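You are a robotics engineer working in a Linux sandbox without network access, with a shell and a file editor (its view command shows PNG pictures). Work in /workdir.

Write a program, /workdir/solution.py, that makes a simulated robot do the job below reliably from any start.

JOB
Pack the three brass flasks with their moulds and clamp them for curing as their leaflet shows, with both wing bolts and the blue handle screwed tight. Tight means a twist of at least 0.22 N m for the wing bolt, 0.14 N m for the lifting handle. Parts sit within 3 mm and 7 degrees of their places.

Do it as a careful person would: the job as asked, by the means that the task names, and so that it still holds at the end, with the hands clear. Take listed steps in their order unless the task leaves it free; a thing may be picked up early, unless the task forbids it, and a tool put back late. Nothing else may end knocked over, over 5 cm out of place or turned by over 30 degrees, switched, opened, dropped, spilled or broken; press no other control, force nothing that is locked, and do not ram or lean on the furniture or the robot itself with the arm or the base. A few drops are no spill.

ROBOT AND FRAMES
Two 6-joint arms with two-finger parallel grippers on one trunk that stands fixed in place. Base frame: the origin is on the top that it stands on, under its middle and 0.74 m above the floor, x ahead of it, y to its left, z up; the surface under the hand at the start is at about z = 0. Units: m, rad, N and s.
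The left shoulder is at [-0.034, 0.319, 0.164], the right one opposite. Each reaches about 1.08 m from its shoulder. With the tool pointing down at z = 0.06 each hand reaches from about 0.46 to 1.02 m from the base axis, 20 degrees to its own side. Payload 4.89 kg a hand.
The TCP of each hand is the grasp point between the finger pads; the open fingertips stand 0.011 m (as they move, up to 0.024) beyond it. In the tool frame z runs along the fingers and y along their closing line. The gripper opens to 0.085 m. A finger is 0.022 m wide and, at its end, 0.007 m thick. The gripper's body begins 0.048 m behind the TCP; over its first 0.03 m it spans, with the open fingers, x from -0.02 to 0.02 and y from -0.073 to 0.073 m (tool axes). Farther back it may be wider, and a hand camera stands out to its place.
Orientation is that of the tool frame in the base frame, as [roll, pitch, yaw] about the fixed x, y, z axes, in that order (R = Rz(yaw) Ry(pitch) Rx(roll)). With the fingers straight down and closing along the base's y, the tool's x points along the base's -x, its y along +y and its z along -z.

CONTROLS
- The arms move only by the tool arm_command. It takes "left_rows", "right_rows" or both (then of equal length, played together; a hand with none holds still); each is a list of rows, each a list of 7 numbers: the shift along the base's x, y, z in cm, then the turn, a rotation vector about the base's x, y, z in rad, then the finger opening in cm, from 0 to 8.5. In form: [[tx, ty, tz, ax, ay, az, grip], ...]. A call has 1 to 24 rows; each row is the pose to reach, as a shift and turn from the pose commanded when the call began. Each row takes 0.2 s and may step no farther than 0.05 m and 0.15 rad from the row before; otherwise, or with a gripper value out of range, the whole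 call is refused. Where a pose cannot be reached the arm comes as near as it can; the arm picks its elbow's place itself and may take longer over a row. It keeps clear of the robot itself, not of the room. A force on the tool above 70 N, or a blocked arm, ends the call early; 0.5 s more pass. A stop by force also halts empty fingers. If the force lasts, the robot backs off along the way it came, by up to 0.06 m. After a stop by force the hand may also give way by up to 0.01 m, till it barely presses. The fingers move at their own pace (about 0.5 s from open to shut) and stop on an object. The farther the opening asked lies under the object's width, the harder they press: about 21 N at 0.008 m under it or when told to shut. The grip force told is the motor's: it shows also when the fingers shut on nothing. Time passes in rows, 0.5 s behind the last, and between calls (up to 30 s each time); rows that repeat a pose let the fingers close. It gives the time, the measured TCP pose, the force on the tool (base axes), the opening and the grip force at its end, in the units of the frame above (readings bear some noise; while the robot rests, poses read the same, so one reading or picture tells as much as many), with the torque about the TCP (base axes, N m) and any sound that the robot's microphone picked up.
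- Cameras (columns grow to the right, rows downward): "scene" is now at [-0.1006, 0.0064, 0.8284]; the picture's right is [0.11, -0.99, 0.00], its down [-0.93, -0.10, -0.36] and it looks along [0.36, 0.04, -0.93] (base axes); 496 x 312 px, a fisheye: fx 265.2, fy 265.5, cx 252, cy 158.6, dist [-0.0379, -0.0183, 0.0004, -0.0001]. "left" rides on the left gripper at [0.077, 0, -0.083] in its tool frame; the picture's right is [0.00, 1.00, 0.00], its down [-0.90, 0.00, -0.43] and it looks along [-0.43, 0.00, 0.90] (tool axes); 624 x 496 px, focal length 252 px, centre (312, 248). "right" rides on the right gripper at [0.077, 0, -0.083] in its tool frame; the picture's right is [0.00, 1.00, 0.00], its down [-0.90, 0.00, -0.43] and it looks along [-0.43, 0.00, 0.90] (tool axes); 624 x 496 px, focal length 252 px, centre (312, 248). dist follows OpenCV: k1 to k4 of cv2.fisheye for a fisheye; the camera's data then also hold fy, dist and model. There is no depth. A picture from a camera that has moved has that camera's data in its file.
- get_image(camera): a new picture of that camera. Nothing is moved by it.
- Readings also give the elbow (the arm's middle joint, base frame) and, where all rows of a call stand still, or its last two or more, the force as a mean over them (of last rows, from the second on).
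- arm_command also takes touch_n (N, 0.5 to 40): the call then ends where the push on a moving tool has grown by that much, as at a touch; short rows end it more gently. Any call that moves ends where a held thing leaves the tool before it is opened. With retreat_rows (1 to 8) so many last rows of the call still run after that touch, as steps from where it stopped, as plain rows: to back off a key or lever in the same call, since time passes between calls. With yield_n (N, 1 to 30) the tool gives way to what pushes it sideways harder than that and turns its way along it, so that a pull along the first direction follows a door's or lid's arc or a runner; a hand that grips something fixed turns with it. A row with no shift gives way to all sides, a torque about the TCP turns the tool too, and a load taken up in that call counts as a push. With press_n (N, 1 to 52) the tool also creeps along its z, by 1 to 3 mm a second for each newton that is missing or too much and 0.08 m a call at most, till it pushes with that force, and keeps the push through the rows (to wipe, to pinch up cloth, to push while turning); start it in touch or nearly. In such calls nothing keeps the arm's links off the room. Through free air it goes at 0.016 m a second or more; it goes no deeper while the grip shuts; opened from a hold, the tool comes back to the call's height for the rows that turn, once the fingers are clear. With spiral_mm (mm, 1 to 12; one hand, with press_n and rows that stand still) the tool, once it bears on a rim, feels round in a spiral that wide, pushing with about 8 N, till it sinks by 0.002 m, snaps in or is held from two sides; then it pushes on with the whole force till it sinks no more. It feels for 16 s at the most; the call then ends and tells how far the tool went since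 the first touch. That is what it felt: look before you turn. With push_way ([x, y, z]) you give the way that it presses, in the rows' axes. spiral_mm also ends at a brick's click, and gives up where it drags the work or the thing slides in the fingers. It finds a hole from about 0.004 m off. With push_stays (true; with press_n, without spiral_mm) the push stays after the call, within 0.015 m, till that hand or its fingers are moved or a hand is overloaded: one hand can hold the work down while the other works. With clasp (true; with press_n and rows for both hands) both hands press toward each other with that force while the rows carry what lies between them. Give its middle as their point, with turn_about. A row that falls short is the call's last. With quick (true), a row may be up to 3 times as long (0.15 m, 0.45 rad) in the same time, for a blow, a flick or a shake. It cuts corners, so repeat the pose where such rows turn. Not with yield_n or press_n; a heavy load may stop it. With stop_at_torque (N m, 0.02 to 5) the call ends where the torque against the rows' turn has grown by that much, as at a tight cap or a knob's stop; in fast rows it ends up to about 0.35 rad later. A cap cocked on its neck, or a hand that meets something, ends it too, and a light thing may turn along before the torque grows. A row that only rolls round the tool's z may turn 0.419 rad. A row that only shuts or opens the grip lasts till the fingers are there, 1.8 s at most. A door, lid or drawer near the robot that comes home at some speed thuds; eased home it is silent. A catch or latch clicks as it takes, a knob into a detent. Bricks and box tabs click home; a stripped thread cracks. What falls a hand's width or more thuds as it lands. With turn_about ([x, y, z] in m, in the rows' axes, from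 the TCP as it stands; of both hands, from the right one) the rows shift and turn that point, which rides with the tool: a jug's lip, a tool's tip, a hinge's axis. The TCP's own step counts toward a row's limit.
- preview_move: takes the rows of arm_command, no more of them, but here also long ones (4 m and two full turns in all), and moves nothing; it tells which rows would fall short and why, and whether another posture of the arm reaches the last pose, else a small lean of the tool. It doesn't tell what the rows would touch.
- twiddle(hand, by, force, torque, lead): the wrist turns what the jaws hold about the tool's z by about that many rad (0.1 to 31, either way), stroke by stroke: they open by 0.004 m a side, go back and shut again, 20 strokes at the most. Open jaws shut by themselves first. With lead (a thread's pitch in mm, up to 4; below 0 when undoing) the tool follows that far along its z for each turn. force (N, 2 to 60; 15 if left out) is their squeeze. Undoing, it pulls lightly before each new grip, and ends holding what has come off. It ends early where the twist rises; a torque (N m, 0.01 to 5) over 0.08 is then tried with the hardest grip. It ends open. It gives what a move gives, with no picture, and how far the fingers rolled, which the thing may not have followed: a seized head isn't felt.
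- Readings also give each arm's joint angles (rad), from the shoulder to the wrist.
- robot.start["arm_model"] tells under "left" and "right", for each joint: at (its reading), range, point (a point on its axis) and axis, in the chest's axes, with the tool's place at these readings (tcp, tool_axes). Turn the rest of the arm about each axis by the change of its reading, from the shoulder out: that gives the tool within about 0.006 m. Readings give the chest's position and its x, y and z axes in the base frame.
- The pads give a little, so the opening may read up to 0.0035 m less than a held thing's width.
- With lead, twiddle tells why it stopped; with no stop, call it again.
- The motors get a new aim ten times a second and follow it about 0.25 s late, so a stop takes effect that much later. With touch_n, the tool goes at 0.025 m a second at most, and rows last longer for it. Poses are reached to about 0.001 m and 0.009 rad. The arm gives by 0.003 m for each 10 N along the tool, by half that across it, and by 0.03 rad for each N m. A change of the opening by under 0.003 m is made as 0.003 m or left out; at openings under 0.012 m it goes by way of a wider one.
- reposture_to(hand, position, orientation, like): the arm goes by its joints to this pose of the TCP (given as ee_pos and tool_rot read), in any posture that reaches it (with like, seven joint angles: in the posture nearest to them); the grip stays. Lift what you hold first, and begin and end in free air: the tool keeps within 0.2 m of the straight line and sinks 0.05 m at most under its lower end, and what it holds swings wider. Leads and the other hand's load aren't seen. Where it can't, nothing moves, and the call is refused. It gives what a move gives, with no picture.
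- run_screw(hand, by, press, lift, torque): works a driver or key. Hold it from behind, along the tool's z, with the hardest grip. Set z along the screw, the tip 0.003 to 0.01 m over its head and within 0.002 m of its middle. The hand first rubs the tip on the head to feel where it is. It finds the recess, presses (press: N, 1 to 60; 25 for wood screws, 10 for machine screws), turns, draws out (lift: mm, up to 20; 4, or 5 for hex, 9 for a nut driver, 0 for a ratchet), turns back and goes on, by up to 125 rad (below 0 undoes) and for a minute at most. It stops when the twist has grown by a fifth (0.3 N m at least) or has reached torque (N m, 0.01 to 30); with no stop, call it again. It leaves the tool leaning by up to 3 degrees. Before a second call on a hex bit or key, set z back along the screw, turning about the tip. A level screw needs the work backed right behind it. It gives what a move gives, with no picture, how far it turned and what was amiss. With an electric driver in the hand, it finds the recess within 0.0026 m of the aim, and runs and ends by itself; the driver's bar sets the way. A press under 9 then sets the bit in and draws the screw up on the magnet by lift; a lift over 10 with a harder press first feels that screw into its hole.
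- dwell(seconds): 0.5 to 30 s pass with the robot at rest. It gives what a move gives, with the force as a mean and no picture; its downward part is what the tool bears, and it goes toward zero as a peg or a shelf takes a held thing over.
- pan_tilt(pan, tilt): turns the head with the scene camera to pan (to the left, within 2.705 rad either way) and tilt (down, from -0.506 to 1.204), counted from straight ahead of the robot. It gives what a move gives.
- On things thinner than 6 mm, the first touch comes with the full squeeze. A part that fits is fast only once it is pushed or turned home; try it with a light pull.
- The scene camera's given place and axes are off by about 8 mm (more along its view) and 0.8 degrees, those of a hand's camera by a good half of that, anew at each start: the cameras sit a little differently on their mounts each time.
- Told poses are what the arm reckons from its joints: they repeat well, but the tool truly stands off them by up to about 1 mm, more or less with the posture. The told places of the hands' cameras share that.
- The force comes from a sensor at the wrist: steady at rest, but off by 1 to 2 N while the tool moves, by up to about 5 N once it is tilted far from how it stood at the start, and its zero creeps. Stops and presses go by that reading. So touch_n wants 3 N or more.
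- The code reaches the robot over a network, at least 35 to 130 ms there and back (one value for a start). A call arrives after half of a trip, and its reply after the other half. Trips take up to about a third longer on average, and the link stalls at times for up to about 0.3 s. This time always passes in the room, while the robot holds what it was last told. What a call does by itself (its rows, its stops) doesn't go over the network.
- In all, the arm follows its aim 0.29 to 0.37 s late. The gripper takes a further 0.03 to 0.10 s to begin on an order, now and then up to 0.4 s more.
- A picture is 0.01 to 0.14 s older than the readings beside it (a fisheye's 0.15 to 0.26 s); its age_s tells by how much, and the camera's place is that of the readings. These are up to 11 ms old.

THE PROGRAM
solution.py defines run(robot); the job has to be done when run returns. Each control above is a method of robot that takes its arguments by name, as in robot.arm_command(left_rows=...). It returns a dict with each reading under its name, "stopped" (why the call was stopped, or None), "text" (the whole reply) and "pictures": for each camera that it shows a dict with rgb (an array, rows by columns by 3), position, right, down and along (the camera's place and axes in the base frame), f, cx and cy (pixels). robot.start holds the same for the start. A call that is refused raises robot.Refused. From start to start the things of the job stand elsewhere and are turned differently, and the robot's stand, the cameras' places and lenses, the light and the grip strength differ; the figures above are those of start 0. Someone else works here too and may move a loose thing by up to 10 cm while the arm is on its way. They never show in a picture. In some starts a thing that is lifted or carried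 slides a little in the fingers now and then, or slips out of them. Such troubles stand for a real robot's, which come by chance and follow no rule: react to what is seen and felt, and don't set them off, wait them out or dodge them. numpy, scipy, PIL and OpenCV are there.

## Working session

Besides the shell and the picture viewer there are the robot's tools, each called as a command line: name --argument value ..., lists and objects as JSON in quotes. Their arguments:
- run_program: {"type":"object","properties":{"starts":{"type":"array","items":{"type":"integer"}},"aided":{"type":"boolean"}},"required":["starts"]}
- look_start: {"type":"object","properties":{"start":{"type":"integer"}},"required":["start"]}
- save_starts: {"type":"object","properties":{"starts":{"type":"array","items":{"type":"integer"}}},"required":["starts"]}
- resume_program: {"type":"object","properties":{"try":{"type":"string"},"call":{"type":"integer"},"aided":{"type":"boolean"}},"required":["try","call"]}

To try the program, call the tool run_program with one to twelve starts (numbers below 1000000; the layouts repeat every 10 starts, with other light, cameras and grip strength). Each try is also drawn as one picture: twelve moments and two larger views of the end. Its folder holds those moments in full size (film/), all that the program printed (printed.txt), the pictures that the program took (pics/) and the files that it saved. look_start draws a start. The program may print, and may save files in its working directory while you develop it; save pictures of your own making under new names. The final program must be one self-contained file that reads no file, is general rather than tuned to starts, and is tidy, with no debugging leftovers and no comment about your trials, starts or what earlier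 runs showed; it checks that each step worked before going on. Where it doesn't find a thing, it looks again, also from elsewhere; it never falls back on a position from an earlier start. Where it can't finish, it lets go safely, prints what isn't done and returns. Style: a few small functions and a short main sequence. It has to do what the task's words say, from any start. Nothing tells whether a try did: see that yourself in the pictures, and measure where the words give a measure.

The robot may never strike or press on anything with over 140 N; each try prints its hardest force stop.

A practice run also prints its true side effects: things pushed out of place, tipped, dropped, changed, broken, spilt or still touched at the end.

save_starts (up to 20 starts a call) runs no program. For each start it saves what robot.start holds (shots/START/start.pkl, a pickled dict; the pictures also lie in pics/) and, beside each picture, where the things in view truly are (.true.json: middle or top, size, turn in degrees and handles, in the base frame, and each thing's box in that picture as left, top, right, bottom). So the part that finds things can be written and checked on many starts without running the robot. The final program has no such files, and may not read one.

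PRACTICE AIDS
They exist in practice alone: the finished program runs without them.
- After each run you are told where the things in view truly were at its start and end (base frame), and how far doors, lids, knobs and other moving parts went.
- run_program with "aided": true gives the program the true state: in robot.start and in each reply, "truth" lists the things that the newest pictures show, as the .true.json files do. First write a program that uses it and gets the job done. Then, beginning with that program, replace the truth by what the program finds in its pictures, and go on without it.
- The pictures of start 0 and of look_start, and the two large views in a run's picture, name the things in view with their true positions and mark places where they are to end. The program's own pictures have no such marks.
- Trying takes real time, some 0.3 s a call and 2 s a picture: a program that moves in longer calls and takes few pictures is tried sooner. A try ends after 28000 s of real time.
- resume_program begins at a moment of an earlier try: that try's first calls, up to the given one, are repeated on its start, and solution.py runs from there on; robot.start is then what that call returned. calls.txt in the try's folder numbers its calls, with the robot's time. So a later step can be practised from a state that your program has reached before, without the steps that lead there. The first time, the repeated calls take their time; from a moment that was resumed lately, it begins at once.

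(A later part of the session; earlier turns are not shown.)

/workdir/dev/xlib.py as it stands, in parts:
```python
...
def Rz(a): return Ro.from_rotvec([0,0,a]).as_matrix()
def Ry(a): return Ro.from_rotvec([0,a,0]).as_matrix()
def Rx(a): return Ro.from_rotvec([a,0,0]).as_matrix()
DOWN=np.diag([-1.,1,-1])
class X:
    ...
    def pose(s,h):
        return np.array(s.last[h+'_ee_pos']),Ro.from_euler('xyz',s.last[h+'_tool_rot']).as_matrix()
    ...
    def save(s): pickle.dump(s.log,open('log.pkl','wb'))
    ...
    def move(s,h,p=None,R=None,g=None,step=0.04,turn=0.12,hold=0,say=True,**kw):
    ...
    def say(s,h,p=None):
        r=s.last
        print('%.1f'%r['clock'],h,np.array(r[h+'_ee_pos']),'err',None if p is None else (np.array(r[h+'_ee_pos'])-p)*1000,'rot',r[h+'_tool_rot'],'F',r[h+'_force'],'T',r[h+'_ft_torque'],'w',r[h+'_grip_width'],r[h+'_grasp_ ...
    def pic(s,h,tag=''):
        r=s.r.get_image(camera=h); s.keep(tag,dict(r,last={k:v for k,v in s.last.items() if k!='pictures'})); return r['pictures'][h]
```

View /workdir/tmp/b.png

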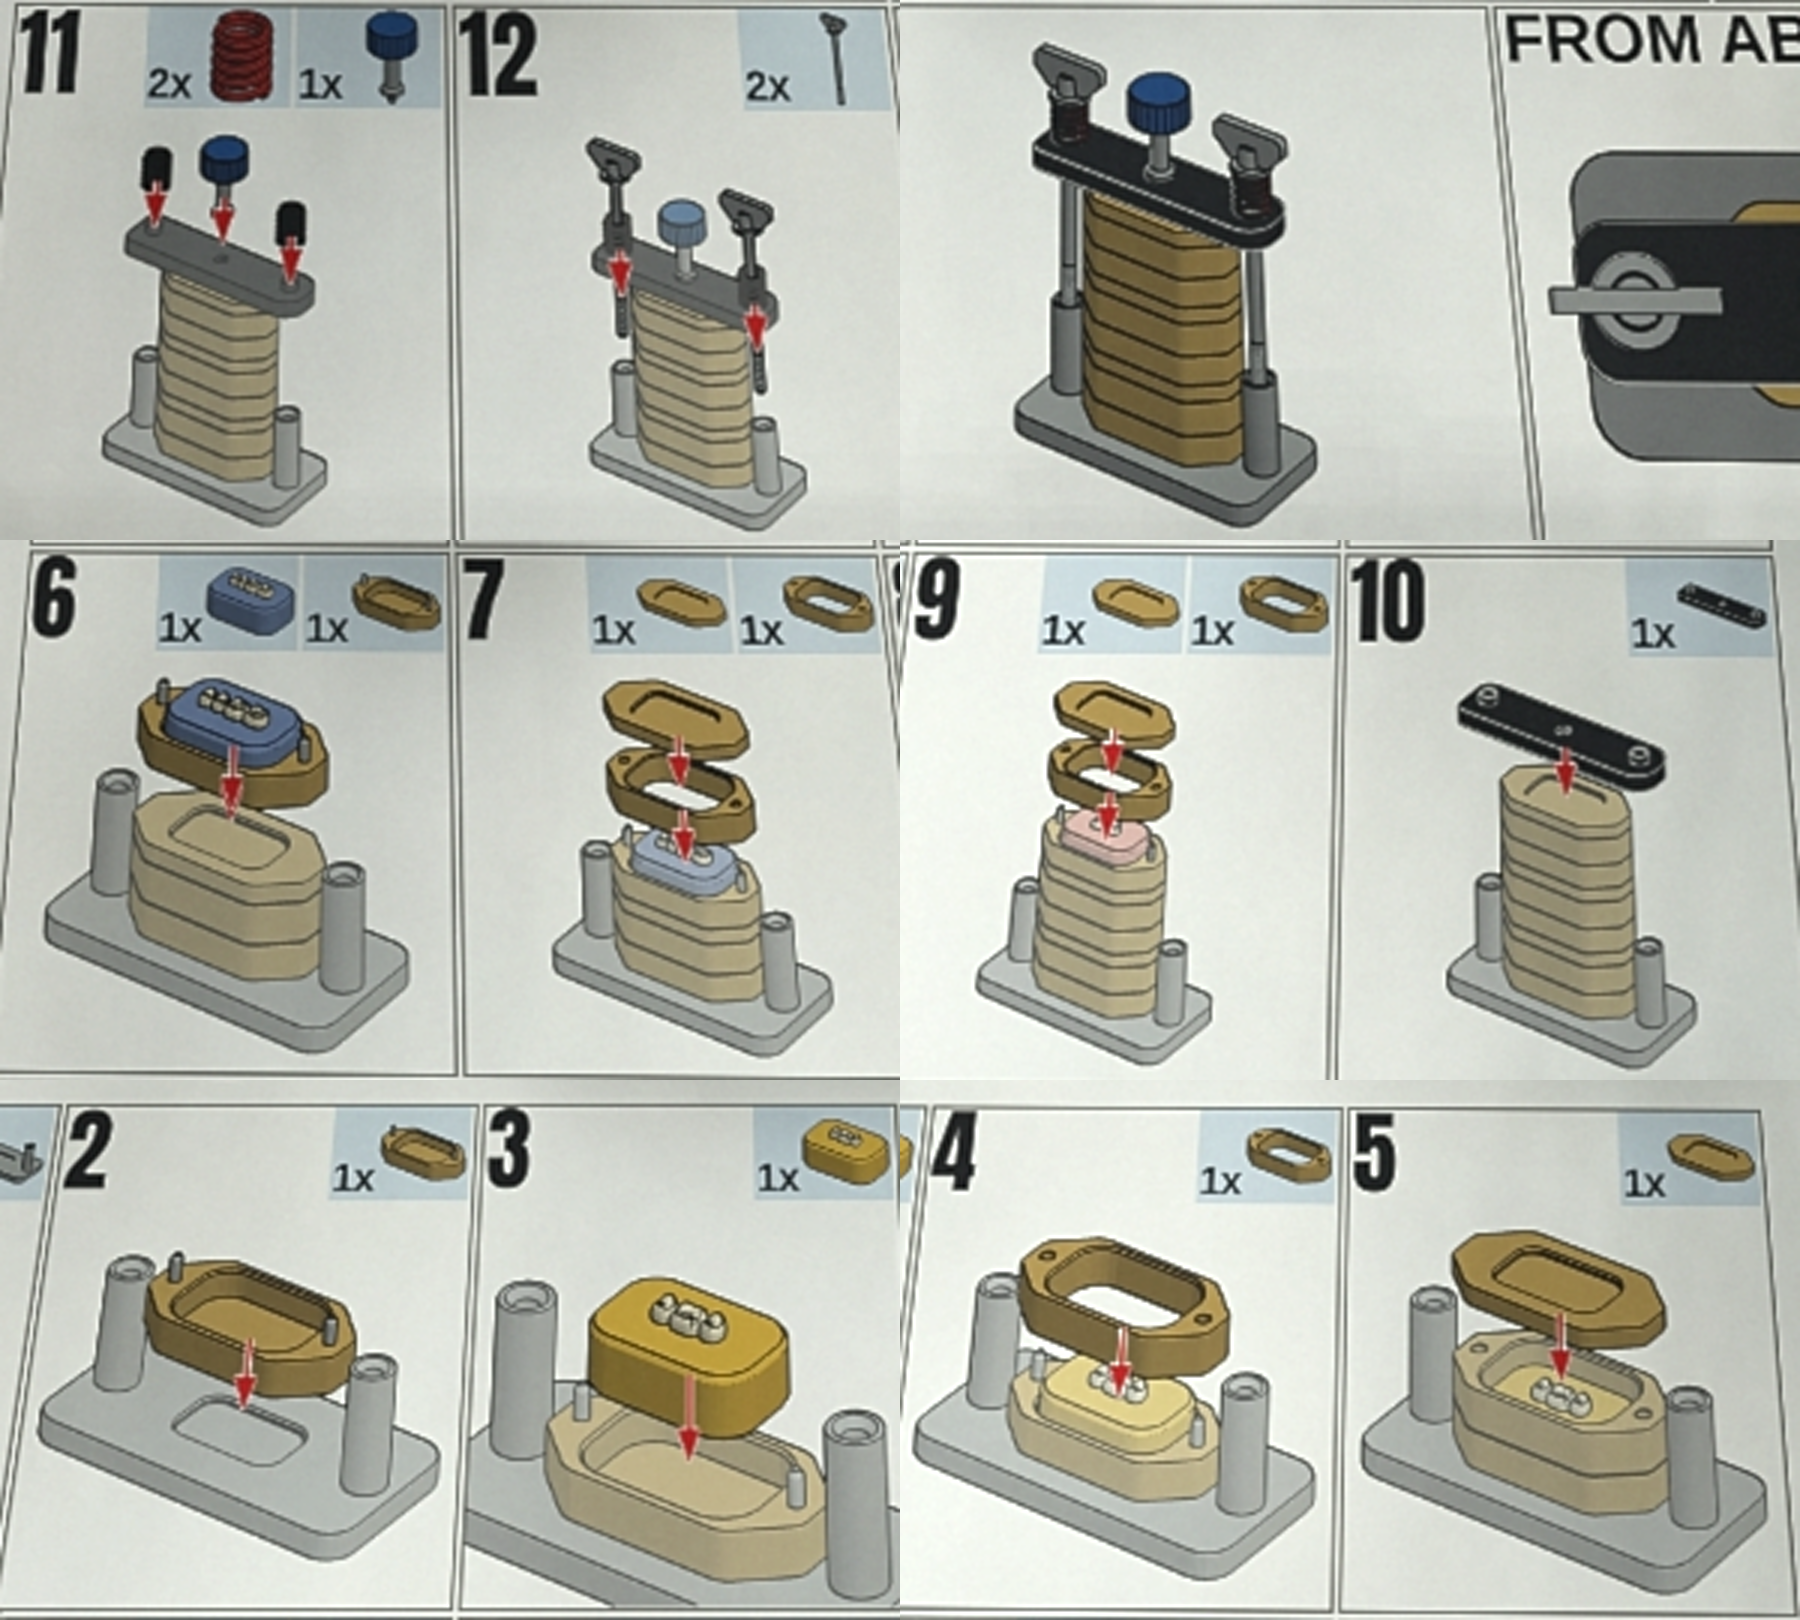

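```bash
cd /workdir; cat > dev/tools.py <<'EOF'
import numpy as np,cv2,pickle,glob,json
np.set_printoptions(precision=4,suppress=True,linewidth=200)
def proj(p,P):
    d=P-p['position']; x,y,z=d@p['right'],d@p['down'],d@p['along']
    if p.get('model')=='fisheye':
        r=np.hypot(x,y); th=np.arctan2(r,z); k=p['dist']
        td=th*(1+k[0]*th**2+k[1]*th**4+k[2]*th**6+k[3]*th**8)
        return p['cx']+p['f']*td*x/r,p['cy']+p['fy']*td*y/r,z
    return p['cx']+p['f']*x/z,p['cy']+p['f']*y/z,z
def top(p,z=0,xr=(0.8,0.0),yr=(0.3,-0.8),res=0.002):
    xs=np.arange(xr[0],xr[1],-res); ys=np.arange(yr[0],yr[1],-res)
    P=np.stack(np.broadcast_arrays(xs[:,None],ys[None,:],z),-1)
    u,v,w=proj(p,P); u[w<0.01]=-5
    return cv2.remap(p['rgb'][...,::-1].copy(),u.astype('f4'),v.astype('f4'),cv2.INTER_LINEAR)
def gain(i,t=130):
    m=np.median(i[i.sum(-1)>0]); return np.clip(i*(t/m),0,255).astype(np.uint8)
def grid(ims,n):
    ims=list(ims)
    while len(ims)%n: ims.append(ims[0]*0)
    return np.vstack([np.hstack(ims[i:i+n]) for i in range(0,len(ims),n)])
EOF
python3 -c "
from dev.tools import *
o=[]
for s in range(10):
    d=pickle.load(open(f'shots/{s}/start.pkl','rb'))
    i=gain(top(d['pictures']['right'],xr=(0.8,0.1),yr=(-0.1,-0.85)),100)
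    for y in np.arange(-0.2,-0.85,-0.1):
        u=int(round((-0.1-y)/0.002)); cv2.line(i,(u,0),(u,8),(0,0,255)); cv2.line(i,(u,340),(u,350),(0,0,255)); cv2.putText(i,'%.1f'%y,(u-15,20),0,0.4,(0,255,255))
    for x in np.arange(0.2,0.8,0.1):
        v=int(round((0.8-x)/0.002)); cv2.putText(i,'- %.1f'%x,(0,v+4),0,0.4,(0,255,255))
    o.append(i)
cv2.imwrite('tmp/a.png',grid(o,5))
"
```

```text
(no output)
```

View /workdir/tmp/a.png

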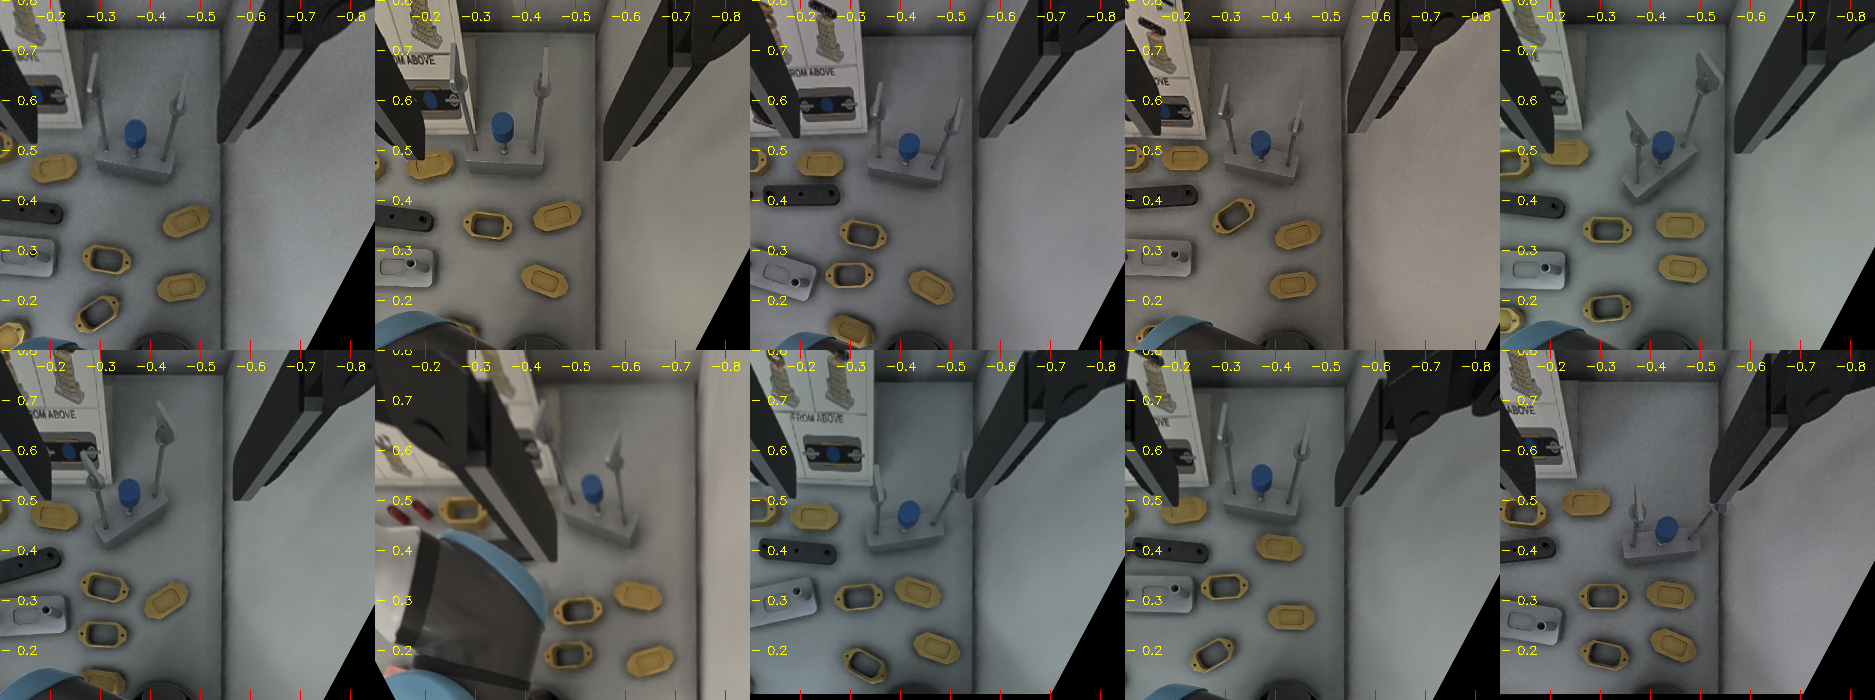

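```bash
cd /workdir; ls . dev runs; cat > dev/kin.py <<'EOF'
import numpy as np,pickle
from scipy.spatial.transform import Rotation as Ro
np.set_printoptions(precision=4,suppress=True,linewidth=200)
d=pickle.load(open('/workdir/shots/0/start.pkl','rb'))
def chain(m,q):
    R=np.eye(3); t=np.zeros(3); pts=[]; axs=[]
    for i in range(7):
        p=np.array(m['point'][i]); a=np.array(m['axis'][i])
        pts.append(R@p+t); axs.append(R@a)
        if np.linalg.norm(a)>0:
            r=Ro.from_rotvec(a/np.linalg.norm(a)*(q[i]-m['at'][i])).as_matrix()
            t=R@(p-r@p)+t; R=R@r
    return np.array(pts)+[0,0,.164],np.array(axs),R@np.array(m['tcp'])+t+[0,0,.164],R@np.array(m['tool_axes']).T
if __name__=='__main__':
  for s in (0,6):
    d=pickle.load(open(f'/workdir/shots/{s}/start.pkl','rb'))
    for h in ('left','right'):
        p,a,t,R=chain(d['arm_model'][h],np.zeros(7)); print(h); print(np.hstack([p,a])); print(t); print(R)
EOF
python3 dev/kin.py
```

```text
.:
dev
pics
runs
shots
solution.py
start0
tmp

dev:
e1.py
tools.py
xlib.py

runs:
002_start1
003_start0
left
[[ 0.06    0.42    0.164   0.      0.     -1.    ]
 [ 0.06    0.282   0.164  -0.      0.9999  0.    ]
 [ 0.06    0.282   0.164   0.      0.      0.    ]
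 [ 0.06    0.413   0.589  -0.      0.9999 -0.    ]
 [ 0.0599  0.413   0.981   0.     -0.9999 -0.    ]
 [ 0.06    0.286   0.981   1.      0.      0.    ]
 [ 0.16    0.186   0.981  -0.0001  1.      0.    ]]
[0.16   0.0439 0.981 ]
[[-1.      0.      0.0001]
 [-0.0001 -0.     -1.    ]
 [-0.     -1.     -0.    ]]
right
[[ 0.06   -0.42    0.164   0.      0.      1.    ]
 [ 0.06   -0.282   0.164  -0.      1.      0.    ]
 [ 0.06   -0.282   0.164   0.      0.      0.    ]
 [ 0.06   -0.413   0.5891 -0.      1.      0.    ]
 [ 0.06   -0.413   0.9812  0.     -1.     -0.    ]
 [ 0.06   -0.286   0.9812 -1.     -0.     -0.0001]
 [ 0.16   -0.1859  0.9811 -0.      1.     -0.    ]]
[ 0.1599 -0.0439  0.9812]
[[-1. -0. -0.]
 [-0.  0.  1.]
 [-0.  1. -0.]]
left
[[ 0.06    0.42    0.164   0.      0.     -1.    ]
 [ 0.06    0.282   0.164  -0.0001  1.      0.    ]
 [ 0.06    0.282   0.164   0.      0.      0.    ]
 [ 0.0601  0.413   0.589  -0.0001  1.      0.    ]
 [ 0.06    0.413   0.981   0.0001 -1.     -0.    ]
 [ 0.0601  0.286   0.981   1.      0.0001  0.0001]
 [ 0.1601  0.186   0.9809 -0.      1.     -0.    ]]
[0.16   0.044  0.9809]
[[-1.      0.0002  0.    ]
 [-0.     -0.     -1.    ]
 [-0.0002 -1.      0.    ]]
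right
[[ 0.06   -0.42    0.164   0.      0.      1.    ]
 [ 0.06   -0.2821  0.164  -0.0001  1.      0.    ]
 [ 0.06   -0.2821  0.164   0.      0.      0.    ]
 [ 0.06   -0.413   0.589  -0.0001  1.      0.    ]
 [ 0.0599 -0.413   0.981   0.0001 -1.     -0.    ]
 [ 0.0598 -0.286   0.981  -1.     -0.0001 -0.0001]
 [ 0.1598 -0.1859  0.9809 -0.0001  1.     -0.    ]]
[ 0.1599 -0.0439  0.9809]
[[-1.      0.     -0.0001]
 [-0.0001  0.      1.    ]
 [ 0.      1.     -0.    ]]
```

View /workdir/runs/003_start0/film.png

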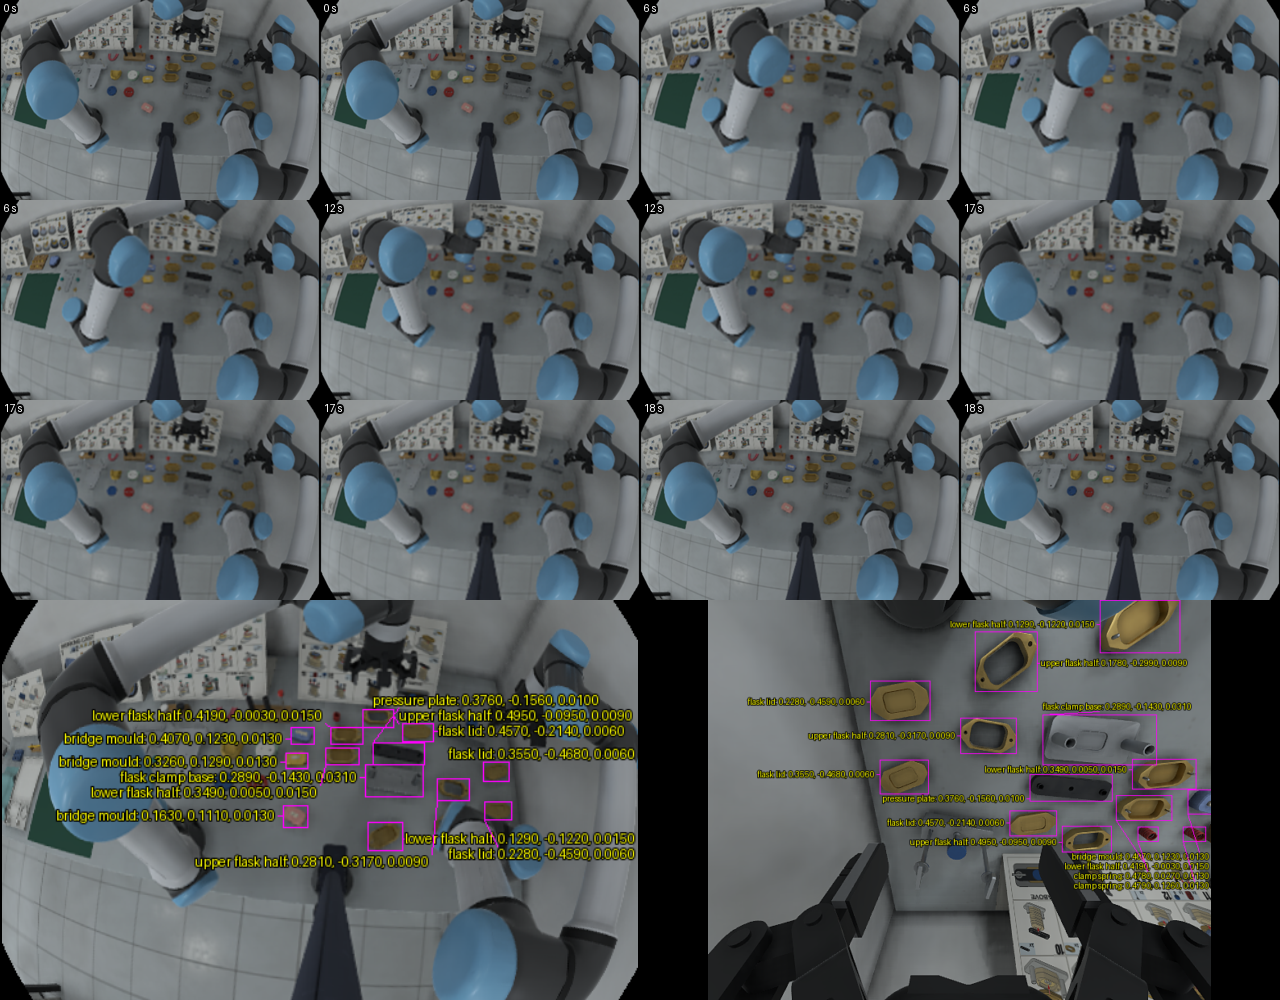

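```bash
cd /workdir; cat >> dev/xlib.py <<'EOF'
SIDE={'right':1,'left':-1}
R0=np.array([[-1.,0,0],[0,0,1],[0,1,0]])
def fk(h,q):
    s=SIDE[h]; M=np.diag([1.,s,1]); A=Rz(q[0]); e=A[:,1]
    S=np.array([0.06,-0.42,0.164]); E=S+A@Ry(q[1])@[0,0,.425]; F=E+A@Ry(q[1]+q[2])@[0,0,.392]
    B=A@Ry(q[1]+q[2]-q[3]); W=F+.134*e+.1*B[:,0]; R=B@Rx(-q[4])@Ry(q[5])@R0; T=W+.242*R[:,2]
    caps=[(S+.04*e,S+.15*e,.062),(S+.138*e,E+.138*e,.052),(E+.02*e,E+.15*e,.06),(E+.007*e,F+.007*e,.042),(F-.015*e,F+.13*e,.042),(F+.134*e-.02*B[:,0],W,.042),(W-.02*R[:,2],W+.14*R[:,2],.042)]
    return M@T,M@R@M,[(M@a,M@b,r) for a,b,r in caps]
def ik(h,p,R):
    s=SIDE[h]; M=np.diag([1.,s,1]); p=M@p; R=M@R@M
    W=p-.242*R[:,2]-[0.06,-0.42,0.164]; rho=np.hypot(*W[:2])
    if rho<0.135: return None
    q1=np.arctan2(W[1],W[0])-np.arcsin(.134/rho); A=Rz(-q1)@R@R0.T
    q5=np.arccos(np.clip(A[1,1],-1,1)); ph=np.arctan2(-A[0,1],-A[2,1]); q6=np.arctan2(-A[1,0],A[1,2])
    F=Rz(-q1)@W-.1*Ry(ph)[:,0]; c=(F[0]**2+F[2]**2-.425**2-.392**2)/(2*.425*.392)
    if abs(c)>1: return None
    q3=np.arccos(c); q2=np.arctan2(F[0],F[2])-np.arctan2(.392*np.sin(q3),.425+.392*c)
    return np.array([q1,q2,q3,q2+q3-ph,q5,q6])
def miny(h,q): return min(min(a[1],b[1])-r for a,b,r in fk(h,q)[2])
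def T(yaw,tilt=0,roll=0):
    "yaw deg (0: camera on -x side); tilt>0 fingers point away from the camera side"
    return Rz(np.radians(yaw))@Rx(np.radians(roll))@Ry(-np.radians(tilt))@DOWN
CAM=np.array([0.077,0,-0.083]); ALONG=np.array([-0.43,0,0.903])
def aim(c,R,dist,up=0.0):
    "TCP so that camera looks at c from dist, c 'up' (tan) above the picture's centre"
    d=ALONG+up*np.array([0.903,0,0.43]); d/=np.linalg.norm(d)
    return np.array(c)-R@(d*dist+CAM)
EOF
cat > dev/e2.py <<'EOF'
PARK=np.array([1.35,-0.02,0.35,0.33,np.pi/2,1.35])
def plan():
    P=[]
    for R,c,d in [(T(0,20),[.47,-.33,.10],.22),(T(-20,35),[.47,-.34,.09],.2),(T(-35,20),[.47,-.36,.12],.19),(T(0,0),[.47,-.33,.13],.19),(T(-60,0),[.47,-.36,.13],.19)]:
        P.append(('right',aim(c,R,d,0.15),R,'rack'))
    P.append(('right',np.array([.33,-.3,.4]),T(0),None))
    P.append(('right',None,None,'park'))
    for R,c,d in [(T(-90,0),[.3,0,0],.4),(T(-90,0),[.3,-.3,0],.4),(T(0,0),[.35,-.15,0],.4)]:
        P.append(('left',aim(c,R,d,0.3),R,'survey'))
    for n,c,dd in [('lower',[.349,.005,.02],.15),('mould',[.326,.129,.02],.15),('spring',[.478,.027,.015],.15),('lid',[.457,-.214,.01],.15),('plate',[.376,-.156,.02],.17),('upper',[.178,-.299,.02],.15),('base',[.289,-.143,.03],.19)]:
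        for R in [T(0,0),T(-90,0),T(0,25),T(70,0),T(70,25)]:
            if n=='upper' and R[0,0]<-.5 or n=='upper' and R[1,0]<-.5: R=Rz(-np.radians(60))@R if R[0,0]<-.5 else Rz(-np.radians(190))@R
            P.append(('left',aim(c,R,dd,0.1),R,n))
        P.append(('left',P[-1][1]*[1,1,0]+[0,0,.16],T(0),None))
    P.append(('left',np.array([.36,-.15,.25]),T(-60),None))
    for R,c,d in [(T(-70,20),[.47,-.34,.12],.22),(T(-60,45),[.47,-.34,.12],.2)]:
        P.append(('left',aim(c,R,d,0.15),R,'rack'))
    P.append(('left',np.array([.36,-.05,.3]),T(-60),None))
    return P
def run(robot):
    x=X(robot)
    for h,p,R,tag in plan():
        if tag=='park':
            p,R,_=fk('right',PARK)
            x.last=r=robot.reposture_to(hand='right',position=list(map(float,p)),orientation=list(map(float,Ro.from_matrix(R).as_euler('xyz'))),like=[float(a) for a in np.insert(PARK,2,0)]); print(r['text']); continue
        r=x.move(h,p,R)
        if r['stopped']: break
        if tag: x.pic(h,tag)
    x.pic('scene','scene')
    x.save()
EOF
cat dev/xlib.py dev/e2.py > solution.py; python3 -c "
from solution import *
d=pickle.load(open('shots/0/start.pkl','rb'))
for h in SIDE:
    q=np.delete(d[h+'_joint angles'],2); p,R,c=fk(h,q); print(p,d[h+'_ee_pos'],ik(h,p,R)-q,R[:,0],miny(h,q))
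print(fk('right',PARK)[:2],miny('right',PARK))
for h,p,R,tag in plan():
    if p is None: continue
    q=ik(h,p,R); print(h,tag,p,p+R@CAM,q,None if q is None else round(miny(h,q),3))
"
```

```text
[ 0.3059 -0.3631  0.2898] [0.3059, -0.3629, 0.2894] [-0. -0.  0.  0.  0. -0.] [-1.     -0.     -0.0018] -0.5131429681416675
[ 0.3844 -0.0608  0.3033] [0.3841, -0.061, 0.3041] [ 0.  0. -0. -0.  0.  0.] [-1.     -0.     -0.0022] -0.10304638545290169
(array([-0.0229, -0.1774,  0.7178]), array([[-1., -0., -0.],
       [ 0.,  1.,  0.],
       [ 0.,  0., -1.]])) -0.4839129619008211
right rack [ 0.4386 -0.33    0.2242] [ 0.3378 -0.33    0.2759] [-0.1529 -0.4525  2.3572  2.25    1.5187 -0.1438] -0.505
right rack [ 0.426  -0.324   0.1895] [ 0.322  -0.2861  0.2133] [ 0.0397 -0.4011  2.5737  2.7475  1.79    0.3238] -0.471
right rack [ 0.459  -0.3523  0.2202] [ 0.3765 -0.2945  0.2719] [-0.0574 -0.3206  2.2821  2.2618  1.7515  0.526 ] -0.49
right rack [ 0.4917 -0.33    0.2288] [ 0.4147 -0.33    0.3118] [-0.1032 -0.1292  1.9969  1.8677  1.5708 -0.1032] -0.51
right rack [ 0.4808 -0.3788  0.2288] [ 0.4423 -0.3121  0.3118] [-0.2248 -0.1767  2.0363  1.8595  1.5708  0.8224] -0.544
right None [ 0.33 -0.3   0.4 ] [ 0.253 -0.3    0.483] [-0.0525 -0.5246  1.8106  1.286   1.5708 -0.0525] -0.486
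left survey [ 0.3    -0.0161  0.3123] [0.3    0.0609 0.3953] [ 0.7951 -0.0262  1.6851  1.659   1.5708 -0.7757] -0.058
left survey [ 0.3    -0.3161  0.3123] [ 0.3    -0.2391  0.3953] [ 1.0816  0.7079  0.69    1.3979  1.5708 -0.4892] -0.358
left survey [ 0.3661 -0.15    0.3123] [ 0.2891 -0.15    0.3953] [0.8694 0.3384 1.2594 1.5978 1.5708 0.8694] -0.192
left lower [0.3753 0.005  0.0782] [0.2983 0.005  0.1612] [0.661  0.2526 2.0275 2.2802 1.5708 0.661 ] -0.037
left lower [ 0.349  -0.0213  0.0782] [0.349  0.0557 0.1612] [ 0.7342  0.2656  2.0098  2.2754  1.5708 -0.8366] -0.063
left lower [0.3483 0.005  0.0838] [0.2434 0.005  0.1265] [0.8504 0.22   2.2424 2.7608 1.894  0.8014] -0.037
left lower [0.358  0.0297 0.0782] [ 0.3317 -0.0426  0.1612] [0.6423 0.1896 2.1105 2.3001 1.5708 1.864 ] -0.012
left lower [0.3487 0.0043 0.0838] [ 0.3129 -0.0942  0.1265] [0.8737 0.3504 1.8705 1.9914 1.9453 2.1391] -0.142
left None [0.3487 0.0043 0.16  ] [0.2717 0.0043 0.243 ] [0.6958 0.1    1.962  2.0619 1.5708 0.6958] -0.038
left mould [0.3523 0.129  0.0782] [0.2753 0.129  0.1612] [0.4523 0.0112 2.3152 2.3264 1.5708 0.4523] 0.087
left mould [0.326  0.1027 0.0782] [0.326  0.1797 0.1612] [ 0.5436  0.0151  2.3112  2.3263  1.5708 -1.0272] 0.061
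left mould [0.3253 0.129  0.0838] [0.2204 0.129  0.1265] [ 0.6468 -0.033   2.5609  2.8842  1.8283  0.6002] 0.087
left mould [0.335  0.1537 0.0782] [0.3087 0.0814 0.1612] [ 0.4117 -0.0649  2.3883  2.3233  1.5708  1.6334] 0.112
left mould [0.3257 0.1283 0.0838] [0.2899 0.0298 0.1265] [0.7325 0.1054 2.2122 2.1449 1.9735 1.9896] -0.018
left None [0.3257 0.1283 0.16  ] [0.2487 0.1283 0.243 ] [ 0.4854 -0.1824  2.2302  2.0477  1.5708  0.4854] 0.086
left spring [0.5043 0.027  0.0732] [0.4273 0.027  0.1562] [0.4963 0.405  1.8229 2.2279 1.5708 0.4963] -0.015
left spring [0.478  0.0007 0.0732] [0.478  0.0777 0.1562] [ 0.5587  0.4028  1.8262  2.2291  1.5708 -1.0121] -0.041
left spring [0.4773 0.027  0.0788] [0.3724 0.027  0.1215] [0.6259 0.3402 2.1094 2.8109 1.821  0.5799] -0.015
left spring [0.487  0.0517 0.0732] [ 0.4607 -0.0206  0.1562] [0.4718 0.347  1.9104 2.2574 1.5708 1.6935] 0.01
left spring [0.4777 0.0263 0.0788] [ 0.4419 -0.0722  0.1215] [0.6902 0.4658 1.7325 2.0435 1.9804 1.9441] -0.12
left None [0.4777 0.0263 0.16  ] [0.4007 0.0263 0.243 ] [0.5202 0.2536 1.7755 2.029  1.5708 0.5202] -0.016
left lid [ 0.4833 -0.214   0.0682] [ 0.4063 -0.214   0.1512] [0.8054 0.7615 1.2338 1.9953 1.5708 0.8054] -0.256
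left lid [ 0.457  -0.2403  0.0682] [ 0.457  -0.1633  0.1512] [ 0.8547  0.7804  1.1992  1.9796  1.5708 -0.7161] -0.282
left lid [ 0.4563 -0.214   0.0738] [ 0.3514 -0.214   0.1165] [0.9437 0.6859 1.4996 2.4527 1.9201 0.8963] -0.256
left lid [ 0.466  -0.1893  0.0682] [ 0.4397 -0.2616  0.1512] [0.799  0.694  1.3554 2.0494 1.5708 2.0207] -0.231
left lid [ 0.4567 -0.2147  0.0738] [ 0.4209 -0.3132  0.1165] [0.9461 0.8955 0.9628 1.6019 1.9279 2.2143] -0.361
left None [ 0.4567 -0.2147  0.16  ] [ 0.3797 -0.2147  0.243 ] [0.8321 0.6506 1.1786 1.8292 1.5708 0.8321] -0.257
left plate [ 0.3955 -0.156   0.097 ] [ 0.3185 -0.156   0.18  ] [0.8409 0.5223 1.5644 2.0866 1.5708 0.8409] -0.198
left plate [ 0.376  -0.1755  0.097 ] [ 0.376  -0.0985  0.18  ] [ 0.8829  0.5381  1.5385  2.0766  1.5708 -0.6879] -0.218
left plate [ 0.3612 -0.156   0.098 ] [ 0.2563 -0.156   0.1407] [1.0166 0.4745 1.783  2.4981 1.9384 0.9716] -0.198
left plate [ 0.3827 -0.1376  0.097 ] [ 0.3563 -0.21    0.18  ] [0.8367 0.4759 1.6386 2.1145 1.5708 2.0584] -0.18
left plate [ 0.3709 -0.1699  0.098 ] [ 0.3351 -0.2685  0.1407] [1.0061 0.6834 1.2767 1.6826 1.912  2.276 ] -0.316
left None [ 0.3709 -0.1699  0.16  ] [ 0.2939 -0.1699  0.243 ] [0.8834 0.4589 1.4853 1.9443 1.5708 0.8834] -0.212
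left upper [ 0.1912 -0.3218  0.0782] [ 0.1527 -0.2551  0.1612] [1.217  0.7305 1.2618 1.9923 1.5708 0.1698] -0.364
left upper [ 0.178  -0.3253  0.0782] [ 0.178  -0.2483  0.1612] [ 1.2352  0.7335  1.2564  1.9899  1.5708 -0.3355] -0.367
left upper [ 0.1776 -0.2984  0.0838] [ 0.1252 -0.2075  0.1265] [1.2524 0.5797 1.7093 2.7172 1.657  0.1864] -0.303
left upper [ 0.1648 -0.3218  0.0782] [ 0.2033 -0.2551  0.1612] [ 1.2505  0.7211  1.2787  1.9997  1.5708 -0.8438] -0.364
left upper [ 0.1784 -0.2984  0.0838] [ 0.2308 -0.2075  0.1265] [ 1.1009  0.5787  1.6552  2.4831  1.2088 -0.9476] -0.303
left None [ 0.1784 -0.2984  0.16  ] [ 0.1014 -0.2984  0.243 ] [1.2224 0.6005 1.2618 1.8623 1.5708 1.2224] -0.34
left base [ 0.3018 -0.143   0.1258] [ 0.2248 -0.143   0.2088] [0.9447 0.3756 1.7058 2.0814 1.5708 0.9447] -0.185
left base [ 0.289  -0.1558  0.1258] [ 0.289  -0.0788  0.2088] [ 0.9743  0.3903  1.6843  2.0745  1.5708 -0.5965] -0.198
left base [ 0.2601 -0.143   0.1222] [ 0.1552 -0.143   0.1649] [1.1621 0.3528 1.8753 2.4113 1.969  1.125 ] -0.185
left base [ 0.2934 -0.131   0.1258] [ 0.267  -0.2033  0.2088] [0.9443 0.3451 1.7497 2.0948 1.5708 2.166 ] -0.173
left base [ 0.2791 -0.1702  0.1222] [ 0.2432 -0.2687  0.1649] [1.1189 0.5943 1.3518 1.6323 1.8791 2.3898] -0.316
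left None [ 0.2791 -0.1702  0.16  ] [ 0.2021 -0.1702  0.243 ] [1.0008 0.376  1.6078 1.9837 1.5708 1.0008] -0.212
left None [ 0.36 -0.15  0.25] [ 0.3215 -0.0833  0.333 ] [ 0.8768  0.3473  1.4073  1.7546  1.5708 -0.1704] -0.192
left rack [ 0.4592 -0.3104  0.2442] [ 0.4248 -0.2158  0.2959] [ 0.8745  0.6499  1.0827  2.0623  1.4542 -0.3278] -0.32
left rack [ 0.4383 -0.2851  0.2099] [ 0.3818 -0.1872  0.2141] [ 0.8722  0.5381  1.6228  2.9386  1.4474 -0.1244] -0.265
left None [ 0.36 -0.05  0.3 ] [0.3215 0.0167 0.383 ] [ 0.76    0.122   1.5609  1.6829  1.5708 -0.2872] -0.092
```

```bash
cd /workdir; cat >> dev/xlib.py <<'EOF'
def joints(x,h): return np.delete(x.last[h+'_joint angles'],2)
def jmove(x,h,q1,g=None):
    q0=ik(h,*x.pose(h)); 
    if g is not None: x.g[h]=g
    for n in range(2,200):
        P=[fk(h,q0+(q1-q0)*k/n)[:2] for k in range(n+1)]
        if all(np.linalg.norm(a[0]-b[0])<0.045 and Ro.from_matrix(a[1]@b[1].T).magnitude()<0.13 for a,b in zip(P,P[1:])): break
    P=P[1:]
    while P:
        p0,R0_=x.pose(h)
        rows=[list(map(float,[*((p-p0)*100),*Ro.from_matrix(R@R0_.T).as_rotvec(),x.g[h]*100])) for p,R in P[:20]]; P=P[20:]
        x.last=r=x.r.arm_command(**{h+'_rows':rows}); x.say(h)
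        if r['stopped']: break
    return r
PARK=np.array([1.35,0,0.4,0.4,np.pi/2,1.35])
EOF
python3 - <<'EOF'
s=open('/workdir/dev/e2.py').read()
s=s.replace("PARK=np.array([1.35,-0.02,0.35,0.33,np.pi/2,1.35])\n","")
s=s.replace("(T(-60,0),[.47,-.36,.13],.19)","(T(-60,0),[.47,-.33,.13],.19)")
s=s.replace("            P.append(('left',aim(c,R,dd,0.1),R,n))","            if n=='lid' and R[1,0]<-.5: continue\n            P.append(('left',aim(c,R,dd,0.1),R,n))")
a=s.index("            p,R,_=fk('right',PARK)"); b=s.index("        r=x.move(h,p,R)")
s=s[:a]+"            jmove(x,'right',PARK); continue\n"+s[b:]
open('/workdir/dev/e2.py','w').write(s)
EOF
cat dev/xlib.py dev/e2.py > solution.py
```

```text
(no output)
```

run_program --starts '[0]'

```text
start 0: the program ran to its end; ended at 144 s after 98 calls; force stops 0; side effects: none; picture: runs/004_start0/film.png
truly, at the start (base frame, m): flask clamp base middle [0.289, -0.143, 0.031], turned -95.0 degrees; lower flask half middle [0.129, -0.122, 0.015], turned -56.0 degrees; bridge mould middle [0.326, 0.129, 0.013], turned -81.0 degrees; upper flask half middle [0.178, -0.299, 0.009], turned -56.0 degrees; flask lid middle [0.228, -0.459, 0.006], turned -81.0 degrees; lower flask half middle [0.349, 0.005, 0.015], turned -83.0 degrees; bridge mould middle [0.407, 0.123, 0.013], turned -104.0 degrees; upper flask half middle [0.281, -0.317, 0.009], turned -99.0 degrees; flask lid middle [0.355, -0.468, 0.006], turned -68.0 degrees; lower flask half middle [0.419, -0.003, 0.015], turned -90.0 degrees; bridge mould middle [0.163, 0.111, 0.013], turned -114.0 degrees; upper flask half middle [0.495, -0.095, 0.009], turned -83.0 degrees; flask lid middle [0.457, -0.214, 0.006], turned -79.0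 degrees; pressure plate middle [0.376, -0.156, 0.01], turned -96.0 degrees; clamp spring middle [0.478, 0.027, 0.013], turned -68.0 degrees; clamp spring middle [0.479, 0.126, 0.013], turned -75.0 degrees
truly, at the end (base frame, m): flask clamp base middle [0.289, -0.143, 0.031], turned -95.0 degrees; lower flask half middle [0.129, -0.122, 0.015], turned -56.0 degrees; bridge mould middle [0.326, 0.129, 0.013], turned -81.0 degrees; upper flask half middle [0.178, -0.299, 0.009], turned -56.0 degrees; flask lid middle [0.228, -0.459, 0.006], turned -81.0 degrees; lower flask half middle [0.349, 0.005, 0.015], turned -83.0 degrees; bridge mould middle [0.407, 0.123, 0.013], turned -104.0 degrees; upper flask half middle [0.281, -0.317, 0.009], turned -99.0 degrees; flask lid middle [0.355, -0.468, 0.006], turned -68.0 degrees; lower flask half middle [0.419, -0.003, 0.015], turned -90.0 degrees; bridge mould middle [0.163, 0.111, 0.013], turned -114.0 degrees; upper flask half middle [0.495, -0.095, 0.009], turned -83.0 degrees; flask lid middle [0.457, -0.214, 0.006], turned -79.0 degrees; pressure plate middle [0.376, -0.156, 0.01], turned -96.0 degrees; clamp spring middle [0.478, 0.027, 0.013], turned -68.0 degrees; clamp spring middle [0.479, 0.126, 0.013], turned -75.0 degrees
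t [ 0.1779 -0.2987  0.0837] err [-0.4722 -0.3446 -0.1408] rot [-3.142, 0.433, 1.049] F [0.0, -0.8, 1.1] T [0.14, -0.05, -0.01] w 0.0852 0.0 q [1.103, 0.579, 0.0, 1.653, 2.48, 1.213, -0.946] stop None []
118.8 left [ 0.1786 -0.298   0.1597] err [ 0.2278  0.3554 -0.3   ] rot [3.138, -0.002, 3.14] F [0.0, -0.6, 0.2] T [0.07, 0.0, -0.01] w 0.0852 0.1 q [1.222, 0.602, 0.0, 1.258, 1.857, 1.571, 1.22] stop None []
120.8 left [ 0.3016 -0.1425  0.1259] err [-0.1872  0.5     0.0796] rot [-3.138, 0.002, 3.138] F [-0.2, -0.5, 0.1] T [0.05, -0.04, 0.0] w 0.0852 0.0 q [0.944, 0.374, 0.0, 1.71, 2.087, 1.569, 0.939] stop None []
124.4 left [ 0.2892 -0.1561  0.1255] err [ 0.2    -0.3128 -0.3204] rot [3.14, 0.0, 1.575] F [-0.1, 0.0, -0.2] T [-0.02, -0.02, -0.01] w 0.0852 0.0 q [0.976, 0.391, 0.0, 1.684, 2.075, 1.573, -0.592] stop None []
128.1 left [ 0.2602 -0.1436  0.1222] err [ 0.1063 -0.6    -0.0469] rot [3.141, 0.44, 3.138] F [0.0, -0.8, -0.9] T [0.12, -0.08, 0.04] w 0.0852 0.0 q [1.162, 0.354, 0.0, 1.876, 2.416, 1.97, 1.121] stop None []
131.1 left [ 0.2929 -0.1311  0.1257] err [-0.4735 -0.1161 -0.1204] rot [3.138, 0.0, -1.922] F [-0.4, -0.3, 0.3] T [0.01, -0.07, 0.01] w 0.0852 0.0 q [0.944, 0.346, 0.0, 1.747, 2.091, 1.569, 2.164] stop None []
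132.9 left [ 0.2796 -0.1694  0.1224] err [0.4865 0.763  0.1531] rot [-3.136, 0.435, -1.918] F [0.1, 0.6, -2.2] T [0.03, -0.05, -0.02] w 0.0852 0.0 q [1.119, 0.592, 0.0, 1.358, 1.639, 1.881, 2.389] stop None []
135.9 left [ 0.2787 -0.171   0.1597] err [-0.4135 -0.837  -0.3   ] rot [3.14, 0.002, 3.14] F [-0.3, -0.1, 0.2] T [0.0, -0.05, -0.01] w 0.0852 0.0 q [1.004, 0.379, 0.0, 1.606, 1.983, 1.574, 1.002] stop None []
138.5 left [ 0.3603 -0.1495  0.2505] err [0.3 0.5 0.5] rot [3.138, -0.005, 2.098] F [-0.5, -0.3, -0.3] T [0.0, -0.08, -0.01] w 0.0852 0.2 q [0.878, 0.349, 0.0, 1.401, 1.747, 1.574, -0.168] stop None []
140.2 left [ 0.4595 -0.3105  0.2438] err [ 0.256  -0.0519 -0.3965] rot [-3.137, 0.347, 1.918] F [-0.5, -0.1, 1.5] T [0.07, -0.03, 0.03] w 0.0852 0.0 q [0.873, 0.651, 0.0, 1.08, 2.056, 1.449, -0.332] stop None []
141.9 left [ 0.4382 -0.2849  0.2107] err [-0.1291  0.2444  0.8406] rot [3.138, 0.789, 2.093] F [-1.6, -1.2, 1.1] T [0.27, -0.16, 0.19] w 0.0852 0.0 q [0.873, 0.538, 0.0, 1.625, 2.943, 1.45, -0.124] stop None []
144.2 left [ 0.3602 -0.0498  0.2995] err [ 0.2  0.2 -0.5] rot [-3.136, 0.005, 2.096] F [-0.2, -0.7, 0.0] T [0.08, -0.05, -0.01] w 0.0852 0.0 q [0.757, 0.119, 0.0, 1.567, 1.689, 1.564, -0.288] stop None []
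```

```bash
cd /workdir; python3 -c "
from dev.tools import *
L=pickle.load(open('runs/004_start0/log.pkl','rb'))
print([(i,t) for i,(t,r) in enumerate(L)])
def im(i): 
    p=list(L[i][1]['pictures'].values())[0]; return gain(p['rgb'][::-1,::-1,::-1],120)
ids=[i for i,(t,r) in enumerate(L) if t=='rack']
cv2.imwrite('tmp/a.png',grid([im(i) for i in ids[:3]+ids[4:]],3))
"
```

```text
[(0, 'rack'), (1, 'rack'), (2, 'rack'), (3, 'rack'), (4, 'rack'), (5, 'survey'), (6, 'survey'), (7, 'survey'), (8, 'lower'), (9, 'lower'), (10, 'lower'), (11, 'lower'), (12, 'lower'), (13, 'mould'), (14, 'mould'), (15, 'mould'), (16, 'mould'), (17, 'mould'), (18, 'spring'), (19, 'spring'), (20, 'spring'), (21, 'spring'), (22, 'spring'), (23, 'lid'), (24, 'lid'), (25, 'lid'), (26, 'plate'), (27, 'plate'), (28, 'plate'), (29, 'plate'), (30, 'plate'), (31, 'upper'), (32, 'upper'), (33, 'upper'), (34, 'upper'), (35, 'upper'), (36, 'base'), (37, 'base'), (38, 'base'), (39, 'base'), (40, 'base'), (41, 'rack'), (42, 'rack'), (43, 'scene')]
```

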